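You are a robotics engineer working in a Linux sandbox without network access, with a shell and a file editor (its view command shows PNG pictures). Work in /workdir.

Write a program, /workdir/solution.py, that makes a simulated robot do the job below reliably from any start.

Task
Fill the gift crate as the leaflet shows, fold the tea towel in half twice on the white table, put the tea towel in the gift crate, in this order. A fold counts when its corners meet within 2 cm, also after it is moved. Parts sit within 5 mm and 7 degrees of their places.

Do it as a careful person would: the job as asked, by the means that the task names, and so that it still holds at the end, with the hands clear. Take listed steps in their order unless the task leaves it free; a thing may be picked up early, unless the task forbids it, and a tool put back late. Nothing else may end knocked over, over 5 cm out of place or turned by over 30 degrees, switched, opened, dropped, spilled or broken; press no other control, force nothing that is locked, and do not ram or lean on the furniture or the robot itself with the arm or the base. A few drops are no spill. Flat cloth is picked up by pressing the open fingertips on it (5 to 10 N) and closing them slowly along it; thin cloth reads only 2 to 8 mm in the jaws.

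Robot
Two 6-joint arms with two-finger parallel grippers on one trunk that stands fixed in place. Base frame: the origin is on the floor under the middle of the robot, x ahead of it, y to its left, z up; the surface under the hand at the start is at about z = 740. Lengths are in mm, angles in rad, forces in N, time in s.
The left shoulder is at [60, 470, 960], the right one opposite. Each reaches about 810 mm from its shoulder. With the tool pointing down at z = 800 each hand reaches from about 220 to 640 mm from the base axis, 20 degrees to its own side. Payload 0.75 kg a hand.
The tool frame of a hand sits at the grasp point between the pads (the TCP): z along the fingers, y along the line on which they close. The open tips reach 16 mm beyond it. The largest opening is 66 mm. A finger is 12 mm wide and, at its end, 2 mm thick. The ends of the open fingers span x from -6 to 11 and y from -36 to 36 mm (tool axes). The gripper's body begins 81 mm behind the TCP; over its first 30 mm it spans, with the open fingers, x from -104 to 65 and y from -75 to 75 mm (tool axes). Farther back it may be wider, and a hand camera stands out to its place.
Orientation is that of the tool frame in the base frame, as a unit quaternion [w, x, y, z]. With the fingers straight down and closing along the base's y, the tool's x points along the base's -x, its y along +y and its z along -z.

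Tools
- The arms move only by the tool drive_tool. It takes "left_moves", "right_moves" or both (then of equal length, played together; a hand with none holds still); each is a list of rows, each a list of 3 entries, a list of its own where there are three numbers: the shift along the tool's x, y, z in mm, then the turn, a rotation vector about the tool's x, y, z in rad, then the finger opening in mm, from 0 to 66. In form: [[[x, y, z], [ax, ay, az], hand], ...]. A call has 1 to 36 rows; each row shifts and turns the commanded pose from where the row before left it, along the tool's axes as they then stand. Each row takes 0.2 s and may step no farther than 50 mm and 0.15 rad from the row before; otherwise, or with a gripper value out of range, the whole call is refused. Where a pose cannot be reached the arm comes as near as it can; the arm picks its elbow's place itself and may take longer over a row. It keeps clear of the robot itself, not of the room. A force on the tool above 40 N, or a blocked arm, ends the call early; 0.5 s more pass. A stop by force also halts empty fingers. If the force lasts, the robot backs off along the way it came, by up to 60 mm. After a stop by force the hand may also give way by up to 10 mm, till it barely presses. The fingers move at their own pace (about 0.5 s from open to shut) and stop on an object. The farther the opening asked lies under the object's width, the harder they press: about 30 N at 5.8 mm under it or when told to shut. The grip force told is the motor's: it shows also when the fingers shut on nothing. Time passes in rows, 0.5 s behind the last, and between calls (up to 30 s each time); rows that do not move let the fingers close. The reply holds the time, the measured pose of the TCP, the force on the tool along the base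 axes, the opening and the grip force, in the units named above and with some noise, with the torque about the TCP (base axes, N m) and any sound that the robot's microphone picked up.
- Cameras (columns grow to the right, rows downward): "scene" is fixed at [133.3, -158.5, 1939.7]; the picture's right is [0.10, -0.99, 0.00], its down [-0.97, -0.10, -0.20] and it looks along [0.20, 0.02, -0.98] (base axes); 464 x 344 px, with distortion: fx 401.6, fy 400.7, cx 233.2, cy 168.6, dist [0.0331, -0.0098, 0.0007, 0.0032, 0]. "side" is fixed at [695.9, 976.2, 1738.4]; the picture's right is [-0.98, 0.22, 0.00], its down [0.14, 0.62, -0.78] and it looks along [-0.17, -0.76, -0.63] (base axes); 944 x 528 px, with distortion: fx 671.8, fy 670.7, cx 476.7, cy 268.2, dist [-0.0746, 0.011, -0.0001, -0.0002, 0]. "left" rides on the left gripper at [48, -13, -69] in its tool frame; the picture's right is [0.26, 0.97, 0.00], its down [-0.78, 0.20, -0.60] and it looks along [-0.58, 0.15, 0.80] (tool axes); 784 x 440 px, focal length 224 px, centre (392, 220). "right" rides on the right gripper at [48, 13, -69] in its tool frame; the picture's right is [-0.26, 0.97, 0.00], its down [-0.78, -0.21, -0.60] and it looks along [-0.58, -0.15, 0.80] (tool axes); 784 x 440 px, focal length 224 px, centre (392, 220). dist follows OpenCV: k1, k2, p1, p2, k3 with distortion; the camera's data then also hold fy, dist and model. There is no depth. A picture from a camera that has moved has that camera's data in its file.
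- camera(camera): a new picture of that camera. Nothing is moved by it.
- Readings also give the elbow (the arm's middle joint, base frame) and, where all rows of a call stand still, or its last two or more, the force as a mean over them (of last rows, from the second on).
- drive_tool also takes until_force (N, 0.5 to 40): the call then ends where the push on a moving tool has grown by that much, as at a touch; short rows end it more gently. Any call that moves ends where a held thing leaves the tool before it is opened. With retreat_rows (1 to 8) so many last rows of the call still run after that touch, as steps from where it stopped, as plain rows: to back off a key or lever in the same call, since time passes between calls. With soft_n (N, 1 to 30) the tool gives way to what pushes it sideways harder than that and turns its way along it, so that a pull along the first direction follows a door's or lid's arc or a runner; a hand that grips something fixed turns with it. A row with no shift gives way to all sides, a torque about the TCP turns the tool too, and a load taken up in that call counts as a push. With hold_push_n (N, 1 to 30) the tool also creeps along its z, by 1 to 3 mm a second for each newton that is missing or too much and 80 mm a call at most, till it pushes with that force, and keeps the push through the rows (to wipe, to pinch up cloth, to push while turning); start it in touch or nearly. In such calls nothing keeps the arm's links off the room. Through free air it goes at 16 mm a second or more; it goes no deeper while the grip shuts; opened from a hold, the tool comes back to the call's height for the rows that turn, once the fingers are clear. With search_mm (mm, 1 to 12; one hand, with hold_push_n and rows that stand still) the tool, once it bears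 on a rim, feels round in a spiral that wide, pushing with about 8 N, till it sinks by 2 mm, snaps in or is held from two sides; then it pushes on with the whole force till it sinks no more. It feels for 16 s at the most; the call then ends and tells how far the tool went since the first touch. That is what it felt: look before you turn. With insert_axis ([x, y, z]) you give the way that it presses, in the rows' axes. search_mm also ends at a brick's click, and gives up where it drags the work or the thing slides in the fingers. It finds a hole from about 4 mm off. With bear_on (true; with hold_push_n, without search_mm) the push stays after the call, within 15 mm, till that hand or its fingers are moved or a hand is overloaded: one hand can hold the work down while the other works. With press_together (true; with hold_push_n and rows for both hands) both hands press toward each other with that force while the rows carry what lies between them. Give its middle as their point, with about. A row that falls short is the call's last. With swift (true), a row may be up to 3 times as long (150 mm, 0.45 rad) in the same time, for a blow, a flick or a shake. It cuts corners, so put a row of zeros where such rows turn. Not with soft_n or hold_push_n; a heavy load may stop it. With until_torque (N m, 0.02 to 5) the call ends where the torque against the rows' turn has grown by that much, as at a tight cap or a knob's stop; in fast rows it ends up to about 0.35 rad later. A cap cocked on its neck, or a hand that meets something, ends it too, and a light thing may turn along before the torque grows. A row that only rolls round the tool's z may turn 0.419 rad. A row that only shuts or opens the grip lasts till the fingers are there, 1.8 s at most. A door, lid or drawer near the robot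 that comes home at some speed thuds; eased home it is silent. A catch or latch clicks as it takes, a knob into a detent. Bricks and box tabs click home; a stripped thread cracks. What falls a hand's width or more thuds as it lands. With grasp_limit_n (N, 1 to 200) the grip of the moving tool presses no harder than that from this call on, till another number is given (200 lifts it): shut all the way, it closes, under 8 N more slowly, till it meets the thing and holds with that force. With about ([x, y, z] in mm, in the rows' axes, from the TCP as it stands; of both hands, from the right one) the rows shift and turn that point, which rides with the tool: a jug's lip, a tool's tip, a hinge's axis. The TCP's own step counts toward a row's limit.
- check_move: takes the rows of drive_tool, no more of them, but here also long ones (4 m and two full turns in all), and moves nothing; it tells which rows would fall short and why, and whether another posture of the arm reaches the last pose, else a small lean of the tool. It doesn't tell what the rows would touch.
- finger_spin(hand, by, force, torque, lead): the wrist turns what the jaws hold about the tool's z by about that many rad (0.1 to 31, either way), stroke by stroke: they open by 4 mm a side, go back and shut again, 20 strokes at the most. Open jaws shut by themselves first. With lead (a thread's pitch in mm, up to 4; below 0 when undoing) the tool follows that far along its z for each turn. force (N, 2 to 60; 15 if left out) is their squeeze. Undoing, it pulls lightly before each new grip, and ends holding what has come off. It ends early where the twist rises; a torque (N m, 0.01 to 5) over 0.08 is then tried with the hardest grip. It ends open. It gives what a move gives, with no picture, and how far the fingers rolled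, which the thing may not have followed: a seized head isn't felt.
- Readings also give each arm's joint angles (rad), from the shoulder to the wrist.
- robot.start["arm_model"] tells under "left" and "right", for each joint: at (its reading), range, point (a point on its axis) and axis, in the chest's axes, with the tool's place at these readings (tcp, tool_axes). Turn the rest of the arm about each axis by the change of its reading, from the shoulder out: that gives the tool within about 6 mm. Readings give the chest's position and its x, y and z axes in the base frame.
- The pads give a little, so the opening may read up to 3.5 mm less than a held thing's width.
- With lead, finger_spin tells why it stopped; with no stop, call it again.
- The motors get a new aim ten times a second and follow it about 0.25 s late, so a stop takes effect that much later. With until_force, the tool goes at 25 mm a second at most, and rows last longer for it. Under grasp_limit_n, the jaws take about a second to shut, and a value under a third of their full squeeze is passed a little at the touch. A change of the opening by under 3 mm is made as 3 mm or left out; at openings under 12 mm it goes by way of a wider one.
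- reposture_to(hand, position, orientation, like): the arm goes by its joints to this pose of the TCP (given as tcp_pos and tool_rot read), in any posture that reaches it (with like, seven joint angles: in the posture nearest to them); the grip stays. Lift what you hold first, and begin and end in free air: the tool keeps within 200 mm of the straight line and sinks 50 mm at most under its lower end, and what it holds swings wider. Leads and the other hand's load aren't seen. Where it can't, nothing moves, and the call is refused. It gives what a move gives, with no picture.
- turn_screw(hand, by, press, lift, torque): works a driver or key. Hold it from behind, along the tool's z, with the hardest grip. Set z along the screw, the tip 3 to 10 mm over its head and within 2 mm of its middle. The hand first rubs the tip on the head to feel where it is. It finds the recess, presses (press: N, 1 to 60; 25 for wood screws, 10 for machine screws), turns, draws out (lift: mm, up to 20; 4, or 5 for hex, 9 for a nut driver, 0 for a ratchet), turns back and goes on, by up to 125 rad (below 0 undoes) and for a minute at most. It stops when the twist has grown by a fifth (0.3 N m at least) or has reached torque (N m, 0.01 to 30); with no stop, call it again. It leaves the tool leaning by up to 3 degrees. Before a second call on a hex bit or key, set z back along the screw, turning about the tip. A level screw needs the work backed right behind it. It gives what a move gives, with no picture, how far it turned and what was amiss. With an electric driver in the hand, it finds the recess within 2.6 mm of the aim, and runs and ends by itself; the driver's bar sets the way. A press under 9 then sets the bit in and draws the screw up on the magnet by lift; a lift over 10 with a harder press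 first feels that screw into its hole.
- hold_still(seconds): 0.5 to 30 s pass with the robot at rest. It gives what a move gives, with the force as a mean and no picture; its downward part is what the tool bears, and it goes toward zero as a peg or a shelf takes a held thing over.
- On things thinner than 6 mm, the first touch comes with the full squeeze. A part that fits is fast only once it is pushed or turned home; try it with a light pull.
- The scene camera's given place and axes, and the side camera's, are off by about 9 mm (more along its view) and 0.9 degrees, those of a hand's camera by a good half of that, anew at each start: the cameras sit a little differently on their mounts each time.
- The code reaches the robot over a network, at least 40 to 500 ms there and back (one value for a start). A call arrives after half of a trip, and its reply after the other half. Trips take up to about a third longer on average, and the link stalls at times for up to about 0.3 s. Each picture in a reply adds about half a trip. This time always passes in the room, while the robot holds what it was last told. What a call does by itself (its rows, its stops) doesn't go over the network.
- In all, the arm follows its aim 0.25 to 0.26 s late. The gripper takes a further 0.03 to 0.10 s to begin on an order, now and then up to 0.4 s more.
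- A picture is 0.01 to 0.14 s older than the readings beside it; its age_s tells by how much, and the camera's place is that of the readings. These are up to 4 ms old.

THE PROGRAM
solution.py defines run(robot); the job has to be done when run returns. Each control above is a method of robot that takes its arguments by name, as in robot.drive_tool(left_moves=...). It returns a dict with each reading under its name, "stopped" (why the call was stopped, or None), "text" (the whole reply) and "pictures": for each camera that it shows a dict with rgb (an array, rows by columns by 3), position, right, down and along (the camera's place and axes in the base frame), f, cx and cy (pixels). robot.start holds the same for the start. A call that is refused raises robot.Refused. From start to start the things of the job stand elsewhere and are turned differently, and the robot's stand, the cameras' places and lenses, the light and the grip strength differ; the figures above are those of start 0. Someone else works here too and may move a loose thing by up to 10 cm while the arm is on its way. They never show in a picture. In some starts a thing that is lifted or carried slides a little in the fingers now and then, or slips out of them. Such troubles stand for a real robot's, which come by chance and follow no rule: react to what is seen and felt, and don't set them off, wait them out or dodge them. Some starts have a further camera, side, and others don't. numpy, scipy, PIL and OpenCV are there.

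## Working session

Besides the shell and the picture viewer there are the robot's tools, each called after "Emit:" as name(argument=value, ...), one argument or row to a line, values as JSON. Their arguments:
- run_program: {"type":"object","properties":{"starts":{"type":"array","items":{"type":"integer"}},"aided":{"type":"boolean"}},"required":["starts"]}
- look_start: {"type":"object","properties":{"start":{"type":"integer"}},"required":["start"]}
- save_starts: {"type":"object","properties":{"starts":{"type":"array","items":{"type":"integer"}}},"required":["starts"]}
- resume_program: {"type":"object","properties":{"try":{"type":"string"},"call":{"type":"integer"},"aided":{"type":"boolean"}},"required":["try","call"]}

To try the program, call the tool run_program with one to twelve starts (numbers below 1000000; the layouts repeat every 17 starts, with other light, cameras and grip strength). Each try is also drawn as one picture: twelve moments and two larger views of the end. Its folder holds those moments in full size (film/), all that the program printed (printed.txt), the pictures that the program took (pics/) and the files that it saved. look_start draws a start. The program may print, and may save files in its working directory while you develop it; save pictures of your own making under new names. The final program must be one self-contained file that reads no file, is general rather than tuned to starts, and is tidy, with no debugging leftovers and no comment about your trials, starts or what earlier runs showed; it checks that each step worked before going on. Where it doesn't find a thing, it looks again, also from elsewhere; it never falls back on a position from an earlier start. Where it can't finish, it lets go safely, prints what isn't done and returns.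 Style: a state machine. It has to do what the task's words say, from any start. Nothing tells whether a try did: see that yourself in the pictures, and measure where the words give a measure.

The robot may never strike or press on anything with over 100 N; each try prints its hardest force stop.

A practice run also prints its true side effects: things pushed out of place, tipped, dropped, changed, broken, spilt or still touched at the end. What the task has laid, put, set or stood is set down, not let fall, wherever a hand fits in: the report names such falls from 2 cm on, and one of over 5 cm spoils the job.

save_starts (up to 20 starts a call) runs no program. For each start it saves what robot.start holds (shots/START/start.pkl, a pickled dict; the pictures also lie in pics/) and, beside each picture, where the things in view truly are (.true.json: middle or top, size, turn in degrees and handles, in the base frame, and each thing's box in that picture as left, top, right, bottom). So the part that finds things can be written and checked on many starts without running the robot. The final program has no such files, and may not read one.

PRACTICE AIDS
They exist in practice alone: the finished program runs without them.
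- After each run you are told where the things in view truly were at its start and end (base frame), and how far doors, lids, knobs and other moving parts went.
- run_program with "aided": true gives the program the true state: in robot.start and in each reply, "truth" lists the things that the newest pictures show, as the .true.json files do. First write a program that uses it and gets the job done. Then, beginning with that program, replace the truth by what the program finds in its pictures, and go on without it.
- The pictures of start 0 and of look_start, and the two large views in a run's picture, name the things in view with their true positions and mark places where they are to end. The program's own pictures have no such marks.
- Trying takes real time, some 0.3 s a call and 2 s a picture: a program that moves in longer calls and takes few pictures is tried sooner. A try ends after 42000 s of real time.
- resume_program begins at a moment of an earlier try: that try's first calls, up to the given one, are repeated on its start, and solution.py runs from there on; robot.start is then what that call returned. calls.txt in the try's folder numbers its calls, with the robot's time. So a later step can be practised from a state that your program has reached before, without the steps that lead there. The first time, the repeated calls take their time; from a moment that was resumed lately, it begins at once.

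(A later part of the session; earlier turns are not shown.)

```bash
cd /workdir; cat src/i_towel.py
```

```text
# --------------------------------------------------------------------------
# The tea towel. It is lifted by its corners so that its own weight straightens it.
# --------------------------------------------------------------------------

TOWEL_WIDTH, TOWEL_LENGTH = 300.0, 420.0
DIAGONAL = math.hypot(TOWEL_WIDTH, TOWEL_LENGTH)
NIP = vec(8, 0, 16.5)  # where the fingertips hold cloth, in the tool frame
AJAR = 36.0  # the usual opening before a pinch
CLOTH = 1.1  # the least opening that cloth gives

Corner = collections.namedtuple("Corner", "tip inward blunt", defaults=[0.0])
# The fingers meet at `point`. One of them may stand there from the start, while the other begins
# in the direction `away` from it, and `drop` lower: on the bare table, to push several layers up.
Pinch = collections.namedtuple("Pinch", "point yaws opening away drop", defaults=[vec(0, 0, 0), 0.0])
# Pinches of the left and the right hand, given along the two edges of a corner.
FLAT_PINCHES = Pinch(vec(21, 45, 0), [0], AJAR, -EY), Pinch(vec(45, 21, 0), [math.pi / 2], AJAR, -EX)
DOUBLE_PINCHES = Pinch(vec(28, 40, 0), [0], 52, -EY, 1.6), Pinch(vec(40, 30, 0), [math.pi / 2], 52, -EX, 1.6)
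FOURFOLD_BITE = 48.0
SLIT, BRUSH = 6, 2.5


def tips(arm):
    return apply(arm.pose, NIP)


def tips_at(point, R):
    return pose(point - R @ NIP, R)


def opened(T, pinch, opening):
    """The pose of a hand at an opening, if its fingers meet at T."""
    away, point = np.sign(T[:3, 1] @ pinch.away) * T[:3, 1], apply(T, NIP)
    roll = rot(pinch.drop / max(opening, 18) * np.cross(UP, away))
    return tips_at(point + roll @ away * max(opening, 4) / 2, roll @ T[:3, :3])


def push(arm, T, force, slide):
    """How far beyond T to send a soft arm, so that it presses straight down while it slides.

    It is softer the farther it reaches, and digs in when it slides outward.
    """
    back = at_height(arm.shoulder - T[:3, 3], 0)
    depth = force * (norm(back) / 480) ** 2 * (1 + 0.5 * unit(back) @ slide / max(norm(slide), 1))
    return max(depth, 3) * (0.57 * unit(back) - UP)


def mirrored(pinch):
    """The same pinch of a corner that lies the other side up."""
    return pinch._replace(point=pinch.point[[1, 0, 2]], yaws=np.subtract(math.pi / 2, pinch.yaws), away=pinch.away[[1, 0, 2]])


def at_corner(corner, pinch):
    yaw = heading(corner.inward) - math.pi / 4
    return pinch._replace(point=apply(level(corner.tip, yaw), pinch.point), yaws=np.add(pinch.yaws, yaw),
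                          away=rot(yaw * UP) @ pinch.away)


def crossing(lines):
    """The point nearest to some lines, each given by two points, and how far the farthest passes from it."""
    across = [np.eye(3) - np.outer(unit(b - a), unit(b - a)) for a, b in lines]
    point = np.linalg.lstsq(sum(across), sum(M @ a for M, (a, _) in zip(across, lines)), rcond=None)[0]
    return point, max(norm(M @ (point - a)) for M, (a, _) in zip(across, lines))


def corner_of(points, outward):
    """The corner of a patch that lies farthest in a direction: the tightest right angle around it."""
    tip = points[(points @ outward).argmax()]
    close = points[np.linalg.norm(points - tip, axis=1) < 60] - tip
    wedges = []
    for angle in heading(-close.mean(0)) + np.linspace(-0.5, 0.5, 41):
        normals = np.array([toward(angle - math.pi / 4), toward(angle + math.pi / 4)])
        apex = (close @ normals.T).max(0) @ normals
        wedges.append((norm(apex) + 5 * norm(toward(angle) + unit(close.mean(0))), apex, -toward(angle)))
    _, apex, inward = cheapest(wedges)
    return Corner(at_height(tip + apex * min(1, 6 / (norm(apex) + 1e-6)), TABLE), inward, norm(apex))


def squared(left, right):
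    """The two corners of an edge, each pointing as that edge demands."""
    along = unit(left.tip - right.tip)
    across = np.cross(along, UP) * np.sign(left.inward[0] + right.inward[0])
    return [corner._replace(inward=unit(across - side * along)) for corner, side in ((left, 1), (right, -1))]


def edge(middle, width, facing=1):
    """The left and right corner of an edge that faces the robot, or with `facing` -1 away from it."""
    return [Corner(middle + side * width / 2 * EY, unit((facing, -side, 0))) for side in (1, -1)]


def lie_flat(corners):
    """Whether the corners of a short edge are sharp and as far apart as they should be."""
    return abs(norm(corners[0].tip - corners[1].tip) - TOWEL_WIDTH) < 22 and max(corner.blunt for corner in corners) < 19


def glide(paths, goals, step):
    """Extend paths in step with each other: the fingertips go straight while the wrists turn evenly."""
    rows = math.ceil(max(norm(gap(path.end, goals[path.arm]) * (1, 1, 1, 150, 150, 150)) for path in paths) / step + 0.01)
    return [path.glide(goals[path.arm], NIP, rows) for path in paths]


class Hands:
    """The two hands as they deal with cloth."""

    def __init__(self, bench):
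        self.bench = bench
        self.left, self.right = bench.arms
        self.yaws = {}  # for each hand that holds the towel, how it is turned

    def obstacles(self):
        return [(ROOM, pose(-20 * UP)), (STAND, pose())] + self.bench.things()

    def hold_poses(self, arm, point, yaw, before, steady=None):
        """(cost, pose) for the ways to hold the fingertips at a point, if need be with a `steady` lean."""
        way = heading(point - arm.shoulder)
        for lean, to, turn in itertools.product(np.arange(0, 1.45, 0.12), (way, way - 0.5, way + 0.5, yaw), (0, -0.4, 0.4)):
            T = tips_at(point, downward(yaw + turn, lean, to))
            tilt = abs(lean - 0.35) if steady is None else 8 * norm(T[:3, 2] - downward(yaw, steady)[:, 2])
            yield arm.strain(T) + tilt + 5 * abs(turn) + 2 * norm(gap(before, T)[3:]), T

    def pinch_poses(self, arm, pinch):
        """(cost, pose) for the ways to have the fingertips meet on the table, best at one of the pinch's yaws."""
        layers = max(pinch.drop, 0)
        for yaw, turn, lean in itertools.product(pinch.yaws, np.arange(-3, 4) * 0.2, np.arange(-0.36, 1, 0.12)):
            T = tips_at(pinch.point + (2 + layers / 2 + max(3 * lean, -9 * lean)) * UP, downward(yaw + turn, lean))
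            above = shifted(opened(T, pinch, pinch.opening), 50 * UP)
            yield arm.strain(T) + arm.strain(above) / 3 + abs(lean - 0.4) + (layers + 3 * (lean < 0.1)) * abs(lean - 0.12) + 8 * turn ** 2, T

    def choose(self, offers, before=None):
        """One pose from each arm's offers: the cheapest that keep clear of the room and of the other hand.

        The hands also keep clear of each other on their way from the poses `before`.
        """
        shape = hand(AJAR)
        obstacles = self.obstacles() + [(shape, shifted(arm.pose, -sink * UP))
                                        for arm in self.bench.arms if arm not in offers for sink in (0, 30, 60)]
        ranked = [sorted((option for option in offer if option[0] < math.inf), key=lambda option: option[0])
                  for offer in offers.values()]
        clear = [itertools.islice((option for option in options if clearance(shape, option[1], obstacles, 13) > 12), 40)
                 for options in ranked]

        def apart(poses, share=0.0):
            first, *others = [nudged(T, share * gap(T, earlier)) for T, earlier in zip(poses, before or poses)]
            return clearance(shape, first, [(shape, T) for T in others])
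        for choice in sorted(itertools.product(*clear), key=lambda choice: sum(cost for cost, _ in choice)):
            poses = [T for _, T in choice]
            if apart(poses) > 24 and min(apart(poses, 0.35), apart(poses, 0.65)) > 12:
                return dict(zip(offers, poses))
        raise Trouble("the hands cannot get there")

    def play(self, *paths):
        """Cloth that shifts in the fingers may stop a call, so go on for as long as they still feel it."""
        for _ in range(8):
            stopped = self.bench.run(*paths)
            if any(arm.width < CLOTH for arm in self.yaws):
                raise Trouble("it has left the fingers")
            if not stopped:
                return
            if "left the tool" not in stopped:
                break
        raise Trouble(stopped)

    def draw(self, *stops, step=28.0, rest=0, steady=None):
        """Take the hands that hold the towel through stops, each a point for every such hand, the left first."""
        paths = [Path(arm) for arm in self.bench.arms if arm in self.yaws]
        for points in stops:
            begins = [apply(path.end, NIP) for path in paths]
            turns = [wrap(self.yaws[path.arm] + path.arm.outward * 0.7) - wrap(tool_yaw(path.end) + path.arm.outward * 0.7)
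                     for path in paths]
            legs = math.ceil(max(*map(norm, np.subtract(points, begins) / 150), *map(abs, turns)) + 0.01)
            for left in np.linspace(1, 0, legs + 1)[1:]:
                offers = {path.arm: self.hold_poses(path.arm, point + left * (begin - point),
                                                    self.yaws[path.arm] - left * turn, path.end, steady)
                          for path, point, begin, turn in zip(paths, points, begins, turns)}
                glide(paths, self.choose(offers, [path.end for path in paths]), step)
        self.play(*(path.wait(rest) for path in paths))
        dbg('  drew', [path.arm.width for path in paths], *[tips(path.arm).round() for path in paths], '|', *own())  # DEV

    def aim(self, pinches):
        """For each arm, the pose at which its fingers meet in a pinch."""
        goals = self.choose({arm: self.pinch_poses(arm, pinch) for arm, pinch in pinches.items()})
        dbg('  aim', *[(arm.side, apply(T, NIP).round(), round(tool_yaw(T) / DEG), round(math.acos(-T[2, 2]) / DEG)) for arm, T in goals.items()])  # DEV
        return goals

    def hover(self, poses):
        self.play(*glide([Path(arm) for arm in poses], {arm: shifted(T, 20 * UP) for arm, T in poses.items()}, 16))

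    def pressing(self, steps, force):
        """Come close to the cloth. Gives paths that press the fingertips on it and go through (pose, opening) steps."""
        self.hover({arm: stops[0][0] for arm, stops in steps.items()})
        self.bench.settle(*steps, tries=1)
        paths = []
        for arm, stops in steps.items():
            poses = [T for T, _ in stops]
            pushes = [push(arm, T, force, slide) for T, slide in zip(poses, np.gradient([apply(T, NIP) for T in poses], axis=0))]
            paths.append(Path(arm).line(poses[0], 5).by(pushes[0], 5))
            for i, (T, opening) in enumerate(stops[1:], 1):
                paths[-1].open(opening).add(shifted(T, pushes[i] - i / len(stops) * UP))
        return paths

    def pinch(self, pinches, force=9.0):
        """Pinch the cloth up. The hands that catch it are noted in `yaws`."""
        goals = self.aim(pinches)
        steps = {arm: [(opened(goals[arm], pinch, opening), opening) for opening in (*np.arange(pinch.opening, 13, -4), 0)]
                 for arm, pinch in pinches.items()}
        for arm, ((T, opening), *_) in reversed(steps.items()):
            self.bench.go(arm, shifted(T, 55 * UP), opening)
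        paths = self.pressing(steps, force)
        with contextlib.suppress(Trouble):  # thick cloth may push back too hard
            self.play(*paths)
        dbg('  pressed', *[(arm.width, arm.grasp, (tips(arm) - apply(T, NIP)).round(), round(arm.force[2])) for arm, T in goals.items()], *own())  # DEV
        # Fingers that the table has held back shut fully only on a new order.
        self.play(*(Path(arm).open(0).line(T, 10).open(4).wait(1).open(0).wait(1).by(30 * UP, 10) for arm, T in goals.items()))
        self.yaws.update({arm: tool_yaw(T) for arm, T in goals.items() if arm.width > CLOTH})
        [self.bench.look(arm) for arm in goals]; dbg('  lifted', [arm.width for arm in goals], *own())  # DEV

    def unpinch(self, pinches):
        """Set the cloth down and open the fingers: the inner one holds it, the outer one brushes the pinch flat."""
        goals = {arm: shifted(T, UP) for arm, T in self.aim(pinches).items()}
        paths = self.pressing({arm: [(opened(goals[arm], pinch._replace(drop=-1), opening), opening)
                                     for opening in (0, *np.arange(14, pinch.opening + 4, 5))]
                               for arm, pinch in pinches.items()}, 3.0)
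        self.yaws = {}
        self.play(*paths)
        [self.bench.look(arm) for arm in goals]; dbg('  opened', *[g6(gap(arm.goal, arm.pose)) for arm in goals], *own(), gaps())  # DEV
        self.play(*(Path(arm).by(24 * UP, 8).by(-50 * arm.goal[:3, 2], 25) for arm in goals))
        [self.bench.look(arm) for arm in goals]  # DEV

    def release(self, *arms):
        self.yaws = {arm: yaw for arm, yaw in self.yaws.items() if arm not in arms}
        away = {arm: unit(UP - 2 * arm.goal[:3, 2]) for arm in arms}
        self.play(*(Path(arm).open(AJAR).wait(1).by(24 * away[arm], 8).by(45 * away[arm], 25) for arm in arms))

    def pat(self, walks):
        """Chase the slack out of the cloth: each hand presses its shut fingertips on some points in turn."""
        paths = []
        for arm, points in walks.items():
            poses = [tips_at(point + 4 * UP, arm.goal[:3, :3]) for point in points]
            paths.append(Path(arm).open(0).wait(2).line(pose(at_height(poses[0][:3, 3], arm.goal[2, 3]), arm.goal[:3, :3]), rows=4))
            paths[-1].line(shifted(poses[0], 10 * UP), rows=4)
            for T in poses:
                paths[-1].add(shifted(T, 10 * UP)).add(shifted(T, push(arm, T, 4, 0 * UP))).wait(1).add(shifted(T, 12 * UP))
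        self.play(*(path.by(45 * UP, 15) for path in paths))
        [self.bench.look(arm) for arm in walks]; dbg('  patted', *[arm.width for arm in walks], *own(), stack())  # DEV

    def set_down(self, pinches):
        """Set the first fold's edge down, and pat it flat."""
        self.unpinch(pinches)
        dbg('F1 unpinched', stack())  # DEV
        self.pat({arm: [pinch.point + along * pinch.away for along in (5, 15, 25, 35)] for arm, pinch in pinches.items()})

    def unroll(self, pinches):
        """Set down an edge that is rolled up in the fingers. The right hand then pins it for the left to draw it out."""
        bench, left, right = self.bench, self.left, self.right
        goals, ahead = self.aim(pinches), pinches[left].away
        self.play(*glide([Path(arm) for arm in goals], {arm: shifted(T, 6 * UP) for arm, T in goals.items()}, 8))
        bench.settle(*goals, tries=1)
        [self.bench.look(arm) for arm in goals]; dbg('F2 set', *[g6(gap(arm.goal, arm.pose)) for arm in goals], *own(), stack())  # DEV
        tip, inward, yaws, self.yaws = self.corners[0].tip, np.cross(ahead, UP), self.yaws, {}
        self.play(Path(right).open(30).by(13 * ahead, 7).by(24 * ahead + 14 * UP, 9).by(55 * UP, 20))
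        holding = [(hand(6), left.goal)]
        pins = [(cost, T) for cost, T in self.hold_poses(right, tip - 125 * ahead + 45 * inward + 4 * UP, yaws[right], right.goal)
< truncated lines 264-445 >
...e = self.patch(bench.look()).mean(0)
        arm = self.left if middle[1] > 0 else self.right
        self.swaps, self.flips, self.pinches = 0, 0, {}
        for attempt in range(4):
            points = self.patch(bench.peek(arm, middle - 30 * EX, 330, lean=0.05))
            middle = points.mean(0)
            room = at_floor(bench.free_space(bench.things()), points)
            end = points[np.argmax(np.linalg.norm(points - middle, axis=1) + 3 * np.minimum(room, 25)
                                   - 0.3 * np.linalg.norm(points - arm.shoulder, axis=1))]
            inward = unit(points[np.linalg.norm(points - end, axis=1) < 50].mean(0) - end)
            bench.heap = None
            self.pinch({arm: Pinch(at_height(end, TABLE) + (26 + 8 * attempt) * inward, range(6), 40 + 8 * attempt)}, 4 + 2 * attempt)
            if self.yaws:
                self.draw([at_height(middle, TABLE + 220)], step=35)
                return State.TAKE_DIAGONAL
        raise Trouble("the fingers do not catch it")

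    def take_diagonal(self):
        """Let the towel hang from one hand and take its lowest corner with the other, until they hold a diagonal."""
        bench = self.bench
        (holder,) = self.yaws
        taker, x, y = bench.other(holder), 360 - self.site[0], 50 - self.site[1]
        height, self.swaps = DIAGONAL + 80, self.swaps + 1
        for yaw in (1, 2.3, -0.3, 1.7, 0.4, 1) * (self.swaps < 6):
            self.yaws[holder] = -holder.outward * yaw
            self.draw([self.site + (x, y, height)], step=35, rest=3)
            caught = self.catch(holder, taker)
            if caught:
                break
            height = max(height - 130 * (caught is None), 330)
        else:
            raise Trouble("the fingers do not catch it")
        self.draw(self.abreast(x, y, 330, min(norm(tips(holder) - tips(taker)) - 25, DIAGONAL - 95)), step=35)
        self.span = self.stretch(DIAGONAL - 55) - 15
        if self.span > TOWEL_LENGTH - 30 and (taker is self.right or self.swaps > 1):
            return State.TAKE_EDGE
        slope = self.span / 2.2 * unit((0, 1, -holder.outward))
        self.draw([self.site + (x, y, 280) + side * slope for side in (1, -1)], step=35)
        self.release(holder)
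        bench.withdraw(holder, vec(0, 120 * holder.outward, 40), 40)
        return State.TAKE_DIAGONAL

    def let_down(self, y, hanging):
        """Let the end of the towel down in front of the table."""
        gap_x = max(-110, 180 - self.site[0])
        for x, z, step, rest in ((0, 45, 32, 0), (gap_x, 40, 14, 4), (gap_x, -45, 20, 0)):
            left, right = self.abreast(x, y, hanging + z)
            left[0] = max(left[0], 180 + 90 * ramp(left[1], 300, 400))  # clear of its own shoulder
            self.draw([left, right], step=step, rest=rest)

    def lay(self, y, hanging):
        """Draw the towel over the table's edge, so that its end trails flat. Gives a view from above."""
        far = self.farthest(0.8 * hanging, y)
        height = hanging * (math.sqrt(0.02 + 1.35 * (1 - far / hanging)) - 0.14)
        self.let_down(y, hanging)
        self.draw(self.abreast(20, y, height), self.abreast(far, y, height), step=22)
        for _ in range(3):
            view = self.bench.look()
            lack = self.site[0] - np.percentile(self.patch(view)[:, 0], 0.2)
            dbg('  laid', far, height, lack)  # DEV
            if lack < 20 or height > hanging - 70:
                break
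            height += min(lack, 45)
            self.draw(self.abreast(far, y, height), step=15)
        return view

    def find_end(self, view):
        """Find the corners of the end that trails over the table. Tells whether they lie flat."""
        x = np.percentile(self.patch(view)[:, 0], 3)
        seen = [self.corner_in(view, corner) for corner in edge(vec(x, *self.site[1:]), TOWEL_WIDTH)]
        (left, left_clear), (right, right_clear) = seen
        if left_clear and not right_clear:
            right = Corner(left.tip + TOWEL_WIDTH * toward(heading(left.inward) - math.pi / 4), EX)
        elif right_clear and not left_clear:
            left = Corner(right.tip + TOWEL_WIDTH * toward(heading(right.inward) + math.pi / 4), EX)
        self.corners = squared(left, right)
        return lie_flat(self.corners)

    def take_edge(self):
        """Held along its diagonal, the towel trails its other two corners over the table. Pinch the right one."""
        y = self.span / 2 - 130
        points = self.patch(self.lay(y, TOWEL_WIDTH * TOWEL_LENGTH / DIAGONAL))
        inward = unit((1, 0.4, 0))
        peak = Corner(points[(points @ inward).argmin()], inward)
        self.draw([vec(tips(self.left)[0], self.site[1] + 175, TABLE + 45), tips(self.right)])
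        self.release(self.left)
        for extra in (0, 6, 12):
            peak = self.find_corner(self.left, Corner(peak.tip, inward), 60)
            yaws = heading(peak.inward) + vec(-135, -45, 45, 135) * DEG
            self.pinch({self.left: Pinch(peak.tip + (33 + extra) * peak.inward, yaws, 34 + extra)})
            if self.left in self.yaws:
                break
        else:
            raise Trouble("the fingers do not catch it")
        self.yaws = {self.left: max(-1.6, self.yaws[self.left] - 0.8), self.right: 0.9}
        self.draw([at_height(tips(arm), TABLE + 200) for arm in self.bench.arms], self.abreast(100, 0, TOWEL_LENGTH - 10, 205))
        self.span = self.stretch(TOWEL_WIDTH - 30) - 10
        return State.SPREAD

    def spread(self):
        """Lay the towel's lower end down. Unless all four corners are fit for the fold, take it by that end next."""
        if self.find_end(self.lay(0, TOWEL_LENGTH - 45)) and self.pinches:
            return State.FIRST_FOLD
        far = self.farthest(240, 0)
        self.draw(self.abreast(far, 0, 70), self.abreast(far - 35, 0, 22))
        self.release(*self.bench.arms)
        self.flips += 1
        if self.flips > 4 or abs(norm(self.corners[0].tip - self.corners[1].tip) - TOWEL_WIDTH + 30) > 70:
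            raise Trouble("it does not lie flat")
        return State.TAKE_END

    def take_corners(self, corners, pinches):
        """Pinch the two corners of an edge, with a wider bite where that fails, and note how they are held."""
        for extra in (0, 3, 6):
            todo = {}
            for arm, corner, pinch in zip(self.bench.arms, corners, pinches):
                if arm not in self.yaws:
                    self.pinches[arm] = pinch._replace(point=pinch.point + extra * (vec(1, 1, 0) - pinch.away), opening=pinch.opening + extra)
                    todo[arm] = at_corner(self.find_corner(arm, corner, 60) if extra else corner, self.pinches[arm])
            self.pinch(todo)
            for arm in todo.keys() & self.yaws.keys():
                self.pinches[arm] = self.pinches[arm]._replace(yaws=self.pinches[arm].yaws + (self.yaws[arm] - todo[arm].yaws))
            if len(self.yaws) == 2:
                self.span = norm(tips(self.left) - tips(self.right))
                return
        raise Trouble("the fingers do not catch it")

    def meeting(self, corners, short=0.0):
        """The pinches that put the held corners on these, or `short` of them."""
        shift = short * unit(corners[0].inward + corners[1].inward)
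        return {arm: at_corner(corner._replace(tip=corner.tip + shift), self.pinches[arm])
                for arm, corner in zip(self.bench.arms, corners)}

    def take_end(self):
        corners = squared(*map(self.find_corner, self.bench.arms, self.corners))
        self.take_corners(corners, FLAT_PINCHES)
        if not lie_flat(corners):
            self.pinches = {}
        self.draw(self.abreast(90, 0, 250), self.abreast(80, 0, TOWEL_LENGTH), step=32)
        return State.SPREAD

    def fold(self, size, let_go):
        """Bring the held corners onto those that lie, and check the size of what is left."""
        bench = self.bench
        self.hover(self.aim(self.meeting(self.corners, 18)))
        seen = [self.corner_in(bench.look(arm), corner, 22) for arm, corner in zip(bench.arms, self.corners)]
        self.corners = squared(*(close if clear else rough for (close, clear), rough in zip(seen, self.corners)))
        let_go(self.meeting(self.corners))
        bench.park()
        sides = sorted(cv2.minAreaRect(self.patch(bench.look())[:, :2].astype(np.float32))[1])
        dbg('FOLDED', np.round(sides), *own(), stack()); portrait(self, size[0] < 200)  # DEV
        if abs(np.subtract(sides, size) - 5).max() > 28:
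            raise Trouble("the fold is not even")

    def over(self, short, height):
        """Where the hands are on their way to the corners that lie."""
        return [pinch.point + height * UP for pinch in self.meeting(self.corners, short).values()]

    def first_fold(self):
        behind = (tips(self.left) - self.over(0, 0)[0])[0]
        self.draw(self.over(min(behind, 165), 125), self.over(60, 55), step=18)
        self.fold((TOWEL_LENGTH / 2, TOWEL_WIDTH), self.set_down)
        return State.TURN_TOWEL

    def placed(self, depth):
        """The pose of the towel's middle, with x pointing from its corners to the last fold."""
        left, right = self.corners
        ahead = unit(left.inward + right.inward)
        return level((left.tip + right.tip + depth * ahead) / 2, heading(ahead))

    def find_edge(self, middle, width, facing):
        return squared(*(self.find_corner(arm, corner, 70) for arm, corner in zip(self.bench.arms, edge(middle, width, facing))))

    def turn_towel(self):
        """Give the folded towel a quarter turn on the table, and take it by its near end."""
        begin = self.placed(TOWEL_LENGTH / 2)
        pivot, middle = self.site + 130 * EX, vec(max(self.site[0] - 5, 278) + TOWEL_WIDTH / 2, *self.site[1:])
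        self.shove([begin, level(pivot, -0.4), level(pivot, -1.1), level(middle, -math.pi / 2)], [vec(-70, 90, 4), vec(70, -90, 4)])
        self.corners = self.find_edge(middle - TOWEL_WIDTH / 2 * EX, TOWEL_LENGTH / 2, 1)
        self.take_corners(self.corners, DOUBLE_PINCHES)
        return State.SECOND_FOLD

    def far_corners(self):
        view = self.bench.look()
        middle = vec(np.percentile(self.patch(view)[:, 0], 99), (tips(self.left) + tips(self.right))[1] / 2, TABLE)
        return squared(*(self.corner_in(view, corner, 50)[0] for corner in edge(middle, TOWEL_LENGTH / 2, -1)))

    def second_fold(self):
        """Draw the towel nearer, which shows how much of it the fingers have taken in, and fold it away from the robot."""
        self.draw(self.over(-30, 30), step=12, steady=0.4)
        dbg('F2 low', [round(norm((c.tip - tips(a))[:2])) for a, c in zip(self.bench.arms, self.far_corners())], stack())  # DEV
        self.draw(self.over(-75, 110), step=14, steady=0.4)
        self.corners = self.far_corners()
        for arm, corner in zip(self.bench.arms, self.corners):
            pinch = mirrored(self.pinches[arm])
            bite = np.clip(252 - norm((corner.tip - tips(arm))[:2]), 22, 55)
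            self.pinches[arm] = pinch._replace(point=pinch.point - (bite + pinch.point @ pinch.away) * pinch.away)
            dbg('F2 bite', bite)  # DEV
        self.draw(self.over(110, 105), self.over(48, 58), step=14, steady=0.4)
        self.fold((TOWEL_WIDTH / 2, TOWEL_LENGTH / 2), self.unroll)
        return State.TAKE_FOLDED

    def entry(self):
        """The way into the crate, and the towel's length along it if it is to fit."""
        crate = self.bench.crate
        turn = max(QUARTERS, key=lambda turn: -(crate @ turn)[1, 0])
        return (crate @ turn)[:3, 0], (TOWEL_LENGTH if abs(turn[0, 0]) > 0.5 else TOWEL_WIDTH) / 2

    def take_folded(self):
        """Take all four layers at the middle of the folded edge that is to go first."""
        bench, arm = self.bench, self.right
        bench.follow_crate()
        place, (_, length) = self.placed(TOWEL_WIDTH / 2), self.entry()
        self.leading, skew = (place[:3, 1], 0.3) if length > TOWEL_WIDTH / 2 else (place[:3, 0], 0)
        brink = place[:3, 3] + length / 2 * self.leading
        points = bench.towel_points(bench.peek(arm, brink, 200, lean=0.2), near(pose(brink), 60), 1.0, TABLE + 5) - brink
        beyond = points[abs(points @ np.cross(UP, self.leading)) < 25] @ self.leading
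        if len(beyond) < 300 or beyond.max() > 45:
            raise Trouble("it is not where it was")
        brink += np.percentile(beyond, 99) * self.leading
        dbg('  brink', brink.round(), np.percentile(beyond, 99))  # DEV
        away = rot(skew * UP) @ self.leading
        self.pinch({arm: Pinch(brink - FOURFOLD_BITE * self.leading, [heading(away) + math.pi / 2], 64, away, 3.0)})
        if not self.yaws:
            raise Trouble("the fingers do not catch it")
        return State.STOW

    def stow(self):
        """Tow the towel over the table and the crate's rim, so that its layers stay on each other."""
        bench, arm = self.bench, self.right
        way, length = self.entry()
        over_jars = way @ bench.crate[:3, 1] < -0.5
        middle = apply(bench.crate, (14 * over_jars, (Crate.SLOT - 3 - Crate.INNER) / 2, 0))
        height, bar = (Crate.RIM + 23 * over_jars + length / 6) * UP, 0.65 * (length - FOURFOLD_BITE)
        skew, lean = self.yaws[arm] - heading(self.leading), math.acos(-arm.goal[2, 2])

        # The towel follows the hand like a trailer, whose axle is to come in line before the crate.
        ends = [at_height(tips(arm), TABLE) - bar * self.leading, middle - 180 * way]
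        axle = CubicHermiteSpline([0, 1], ends, norm(ends[1] - ends[0]) * np.array([self.leading, way]))
        for share in (0.15, 0.4, 0.7, 1):
            ahead = unit(axle(share, 1))
            self.yaws[arm] = heading(ahead) + skew
            self.draw([axle(share) + bar * ahead + min(1, 0.6 + share) * height], step=14, steady=lean)
            bench.look(arm); dbg('TOW', stack())  # DEV
        end = middle + (length / 2 - FOURFOLD_BITE + 6) * way
        self.draw([end - 14 * way + height], step=12, steady=lean)
        bench.look(arm); dbg('IN', *apply(inv(bench.crate), own()).round(), stack())  # DEV
        self.unpinch({arm: Pinch(end + (Crate.FLOOR + 4) * UP, [self.yaws[arm]], 40, way)})
        dbg('STOWED', *apply(inv(bench.crate), own()).round(), stack()); portrait(self, True)  # DEV
        return State.INSPECT

    def rescue_towel(self):
        """Put down what the hands still hold, and begin anew."""
        self.yaws = {arm: yaw for arm, yaw in self.yaws.items() if arm.width > CLOTH}
        for arm in self.bench.arms:
            if arm not in self.yaws:
                self.release(arm)
                self.bench.move(self.bench.aside(arm))
        if self.yaws:
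            apart = 140 if len(self.yaws) > 1 else 1
            self.draw(*(self.abreast(x, -30, z, apart)[:len(self.yaws)] for x, z in ((170, 400), (150, 250), (40, 45))))
            self.release(*self.yaws)
        return State.LIFT_TOWEL
```

```bash
cd /workdir; sed -n 252,448p src/i_towel.py
```

```text
    def unroll(self, pinches):
        """Set down an edge that is rolled up in the fingers. The right hand then pins it for the left to draw it out."""
        bench, left, right = self.bench, self.left, self.right
        goals, ahead = self.aim(pinches), pinches[left].away
        self.play(*glide([Path(arm) for arm in goals], {arm: shifted(T, 6 * UP) for arm, T in goals.items()}, 8))
        bench.settle(*goals, tries=1)
        [self.bench.look(arm) for arm in goals]; dbg('F2 set', *[g6(gap(arm.goal, arm.pose)) for arm in goals], *own(), stack())  # DEV
        tip, inward, yaws, self.yaws = self.corners[0].tip, np.cross(ahead, UP), self.yaws, {}
        self.play(Path(right).open(30).by(13 * ahead, 7).by(24 * ahead + 14 * UP, 9).by(55 * UP, 20))
        holding = [(hand(6), left.goal)]
        pins = [(cost, T) for cost, T in self.hold_poses(right, tip - 125 * ahead + 45 * inward + 4 * UP, yaws[right], right.goal)
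                if cost < 9 and all(clearance(hand(0), A, holding) > 24 for A in (T, shifted(T, 20 * UP), backed(T, 70)))]
        poses = self.choose({left: self.hold_poses(left, tip - 90 * ahead + 20 * inward + 4 * UP, yaws[left], left.goal), right: pins})
        bench.go(right, backed(poses[right], 70), 0)
        self.hover({right: poses[right]})
        self.play(Path(right).line(poses[right], 7).by(push(right, poses[right], 8, 0 * UP), 5))
        bench.look(right); dbg('F2 pinned', right.force, *[(round(tool_yaw(T) / DEG), round(math.acos(-T[2, 2]) / DEG)) for T in poses.values()], stack())  # DEV
        self.play(Path(left).open(SLIT).wait(2).by((tip - tips(left)) @ ahead * ahead + 14 * ahead, 6).open(20).by(35 * UP + 10 * ahead, 12))
        bench.look(left); dbg('F2 drawn', stack())  # DEV
        self.play(Path(left).open(0).by(15 * UP, 8), )
        self.play(*glide([Path(left)], {left: shifted(poses[left], 45 * UP)}, 25))
        path, = self.pressing({left: [(shifted(poses[left], along * ahead), 0) for along in range(0, 100, 8)]}, BRUSH)
        self.play(path.by(50 * UP, 12))
        bench.look(left); dbg('F2 brushed', stack())  # DEV
        self.play(Path(right).by(20 * UP, 10).by(-70 * right.goal[:3, 2], 25))
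        bench.go(right, shifted(goals[right], 60 * UP))
        bench.go(left, shifted(goals[left], 60 * UP))
        bench.look(left); dbg('F2 unpinned', stack())  # DEV
        self.pat({arm: [corner.tip + along * ahead + 12 * corner.inward for along in (-40, -28, -16, -4)]
                  for arm, corner in zip(bench.arms, self.corners)})

    def shove(self, places, spots):
        """Slide the flat towel through some places, with each hand's fingertips pressed on a spot of it."""
        track = places[:1]
        for place in places[1:]:
            begin, way = track[-1], gap(track[-1], place)
            rows = math.ceil(norm(way * (1, 1, 1, 0, 0, 130)) / 11)
            track += [nudged(begin, way * (i + 1) / rows) for i in range(rows)]

        def touching(arm, place, spot, yaw):
            point = apply(place, spot)
            reach = at_height(point - arm.shoulder, 0)
            lean = (0.12 + 0.75 * ramp(norm(reach), 470, 730)) * unit(reach) - 0.3 * ramp(point[0], 310, 240) * EX
            return tips_at(point, downward(heading(place[:3, 0]) + yaw, norm(lean), heading(lean)))

        def tours(arm, spot):
            for yaw in np.arange(16) * math.pi / 8:
                poses = [touching(arm, place, spot, yaw) for place in track]
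                strain = max(map(arm.strain, poses))
                if strain < math.inf and all(clearance(hand(0), T, self.obstacles()) > 14 for T in poses):
                    yield strain, poses
        for (_, left), (_, right) in sorted(itertools.product(*map(tours, self.bench.arms, spots)),
                                            key=lambda pair: pair[0][0] + pair[1][0]):
            if all(clearance(hand(0), A, [(hand(0), B)]) > 24 for A, B in zip(left, right)):
                break
        else:
            raise Trouble("the hands cannot get there")
        steps = {self.left: [(T, 0) for T in left], self.right: [(T, 0) for T in right]}
        dbg('  shove', *[max(arm.strain(T) for T, _ in steps[arm]) for arm in steps], min(clearance(hand(0), A, [(hand(0), B)], 60) for (A, _), (B, _) in zip(*steps.values())))  # DEV
        for arm, stops in steps.items():
            self.bench.go(arm, shifted(stops[0][0], 55 * UP), 0)
        self.play(*(path.line(steps[path.arm][-1][0], 10).by(50 * UP, 12) for path in self.pressing(steps, 4.0)))
        dbg('SHOVED', *own(), stack())  # DEV

    def stretch(self, most):
        """Move the hands apart until the cloth holds them back, or are `most` apart. Gives the length between them."""
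        def apart(poses):
            return apply(poses[0], NIP) - apply(poses[1], NIP)
        lags = []
        while True:
            told = apart([arm.goal for arm in self.bench.arms])
            span = norm(apart([arm.pose for arm in self.bench.arms]))
            lags.append(norm(told) - span)
            if norm(told) > most - 5 or lags[-1] > min(lags) + 10:
                dbg('  stretch', span, np.round(lags), self.left.force, self.right.force, *own())  # DEV
                return span
            more = min(22, most - norm(told)) / 2
            self.play(*(Path(arm).by(arm.outward * more * unit(told)) for arm in self.bench.arms))

    def facing(self, arm, point, distance, aside, lean):
        """A pose with the fingertips some way before a point in the air, about `aside` from the arm's own way."""
        offers = []
        for turn, more in itertools.product((0, -0.2, 0.2, -0.4, 0.4), (0, -0.15, 0.15, -0.3, 0.3)):
            way = heading(point - arm.shoulder) - arm.outward * aside + turn
            T = tips_at(point - distance * toward(way), downward(way, lean + more))
            offers.append((arm.strain(T) + 5 * abs(turn) + 5 * abs(more), T))
        return self.choose({arm: offers})[arm]

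    def lowest_in(self, arm, guess):
        """The eye of a hand's camera, and the point beside a guess in whose line the towel's lowest corner hangs, or None."""
        view = self.bench.look(arm)
        rows, columns = np.nonzero(self.bench.towel_pixels(view))
        points = view.on_plane(np.c_[columns, rows], guess, at_height(guess - view.eye, 0))
        points = points[np.linalg.norm((points - guess)[:, :2], axis=1) < 150]
        if len(points) < 100:
            return None
        return view.eye, points[np.linalg.norm(points - points[points[:, 2].argmin()], axis=1) < 32].mean(0)

    def catch(self, holder, taker):
        """Take the lowest corner of the hanging towel, found from three sides. Tells whether that worked; None if none is in sight."""
        bench, sights = self.bench, []
        point = at_height(tips(holder), TABLE + 170)
        for distance, rise, aside, lean in ((170, -20, 0, 0.8), (120, -50, -0.55, 0.8), (120, -50, 0.55, 0.8), (60, -8, 0.55, 1.2)):
            bench.go(taker, self.facing(taker, point + rise * UP, distance, aside, lean), OPEN)
            sights.append(self.lowest_in(taker, point))
            if sights[-1] is None:
                return None if len(sights) == 1 else False
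            point, miss = crossing(sights[-3:]) if len(sights) > 1 else (sights[0][1], 0)
            if norm((point - tips(holder))[:2]) > 150 or point[2] < TABLE + 60:
                return False
        dbg('  lowest', point.round(), miss, 'true', (min(own(), key=lambda c: c[2]) - point).round())  # DEV
        T = backed(tips_at(point, taker.goal[:3, :3]), -12)
        if miss > 15 or taker.strain(T) == math.inf:
            return False
        self.play(Path(taker).line(T, 15))
        bench.settle(taker, within=3, tries=1)
        self.play(Path(taker).open(0).wait(1))
        bench.look(taker); dbg('  caught', taker.width, *own())  # DEV
        if taker.width < CLOTH:
            self.play(Path(taker).open(OPEN).line(backed(T, 80), 30))
            return False
        self.yaws[taker] = tool_yaw(T)
        return True


class Folder(Hands):
    def __init__(self, bench):
        super().__init__(bench)
        self.site = None  # the middle of the line on which the corners are to lie, along the table's near edge
        self.swaps = self.flips = 0  # how often the towel has gone from hand to hand, and from end to end
        self.span = None  # the length of cloth between the hands
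        self.corners = None  # the two near corners of the towel where it lies, the left first
        self.pinches = {}  # for each hand that has pinched a flat corner, how
        self.leading = None  # the way from the folded towel's middle to the edge that is held

    def abreast(self, x, y, height, apart=None):
        return [self.site + (x, y + side * (apart or self.span) / 2, height) for side in (1, -1)]

    def farthest(self, x, y):
        """How far, up to x, both hands can go beyond the site."""
        x = min(x, 580 - self.site[0])
        while max(norm((point - arm.shoulder)[:2]) for arm, point in zip(self.bench.arms, self.abreast(x, y, 0))) > 700:
            x -= 10
        return x

    def patch(self, view):
        points = self.bench.towel_points(view)
        if len(points) < 300:
            raise Trouble("the towel is not to be seen")
        return points

    def corner_in(self, view, expected, reach=110.0):
        """The corner that a view shows near an expected one, and whether all around its tip is in sight."""
        points = self.bench.towel_points(view, near(pose(expected.tip), reach + 12), 1.0)
        if len(points) < 300:
            return expected, False
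        found = corner_of(points, -expected.inward)
        around = found.tip + [6 * toward(angle) for angle in range(6)]
        clear = view.shows(around).all() and abs(found.tip - expected.tip).max() < reach
        blur = 1.3 * norm(found.tip - view.eye) / view.focal[0]
        found = found._replace(tip=found.tip + blur * found.inward)
        dbg('  corner', view.arm and view.arm.side, clear, found.tip[:2].round(), round(heading(found.inward) / DEG), round(found.blunt), 'true', (min(own(), key=lambda c: norm(c - found.tip)) - found.tip).round())  # DEV
        return found, clear

    def find_corner(self, arm, corner, reach=110.0):
        """Look closely for the corner that is expected to lie like this one."""
        seen = corner
        for distance in (200, 300, 220):
            view = self.bench.peek(arm, seen.tip, distance, lean=0.2)
            seen, clear = self.corner_in(view, Corner(seen.tip, corner.inward), reach)
            if clear:
                return seen
        raise Trouble("a corner is not to be seen")

    def choose_site(self):
        """Choose where to fold. Gives how far the crate has to go to the right for that."""
        bench = self.bench
        x, crate = bench.edges[0] + 40, apply(bench.crate, CRATE.points)[:, 1].max()
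        others = np.vstack([apply(bench.fixtures[model], model.points) for model in (HOLDER, BLOCK)])[:, :2]

        def cost(y):
            room = np.linalg.norm(others - (x + 130, y), axis=1).min()
            return abs(y) / 100 + 2 * ramp(room, 245, 195) ** 2 + 20 * ramp(room, 200, 100) + (crate > y - 215)
        y = min(range(-110, 90, 10), key=cost)
        self.site = vec(x, y, TABLE)
        dbg('site', self.site, np.linalg.norm(others - (x + 130, y), axis=1).min(), crate)  # DEV
        return crate - (y - 235) if crate > y - 215 else 0

    def lift_towel(self):
        """Take the heap by the part that sticks out most."""
        bench = self.bench
        bench.park()
        middle = self.patch(bench.look()).mean(0)
        arm = self.left if middle[1] > 0 else self.right
        self.swaps, self.flips, self.pinches = 0, 0, {}
        for attempt in range(4):
```

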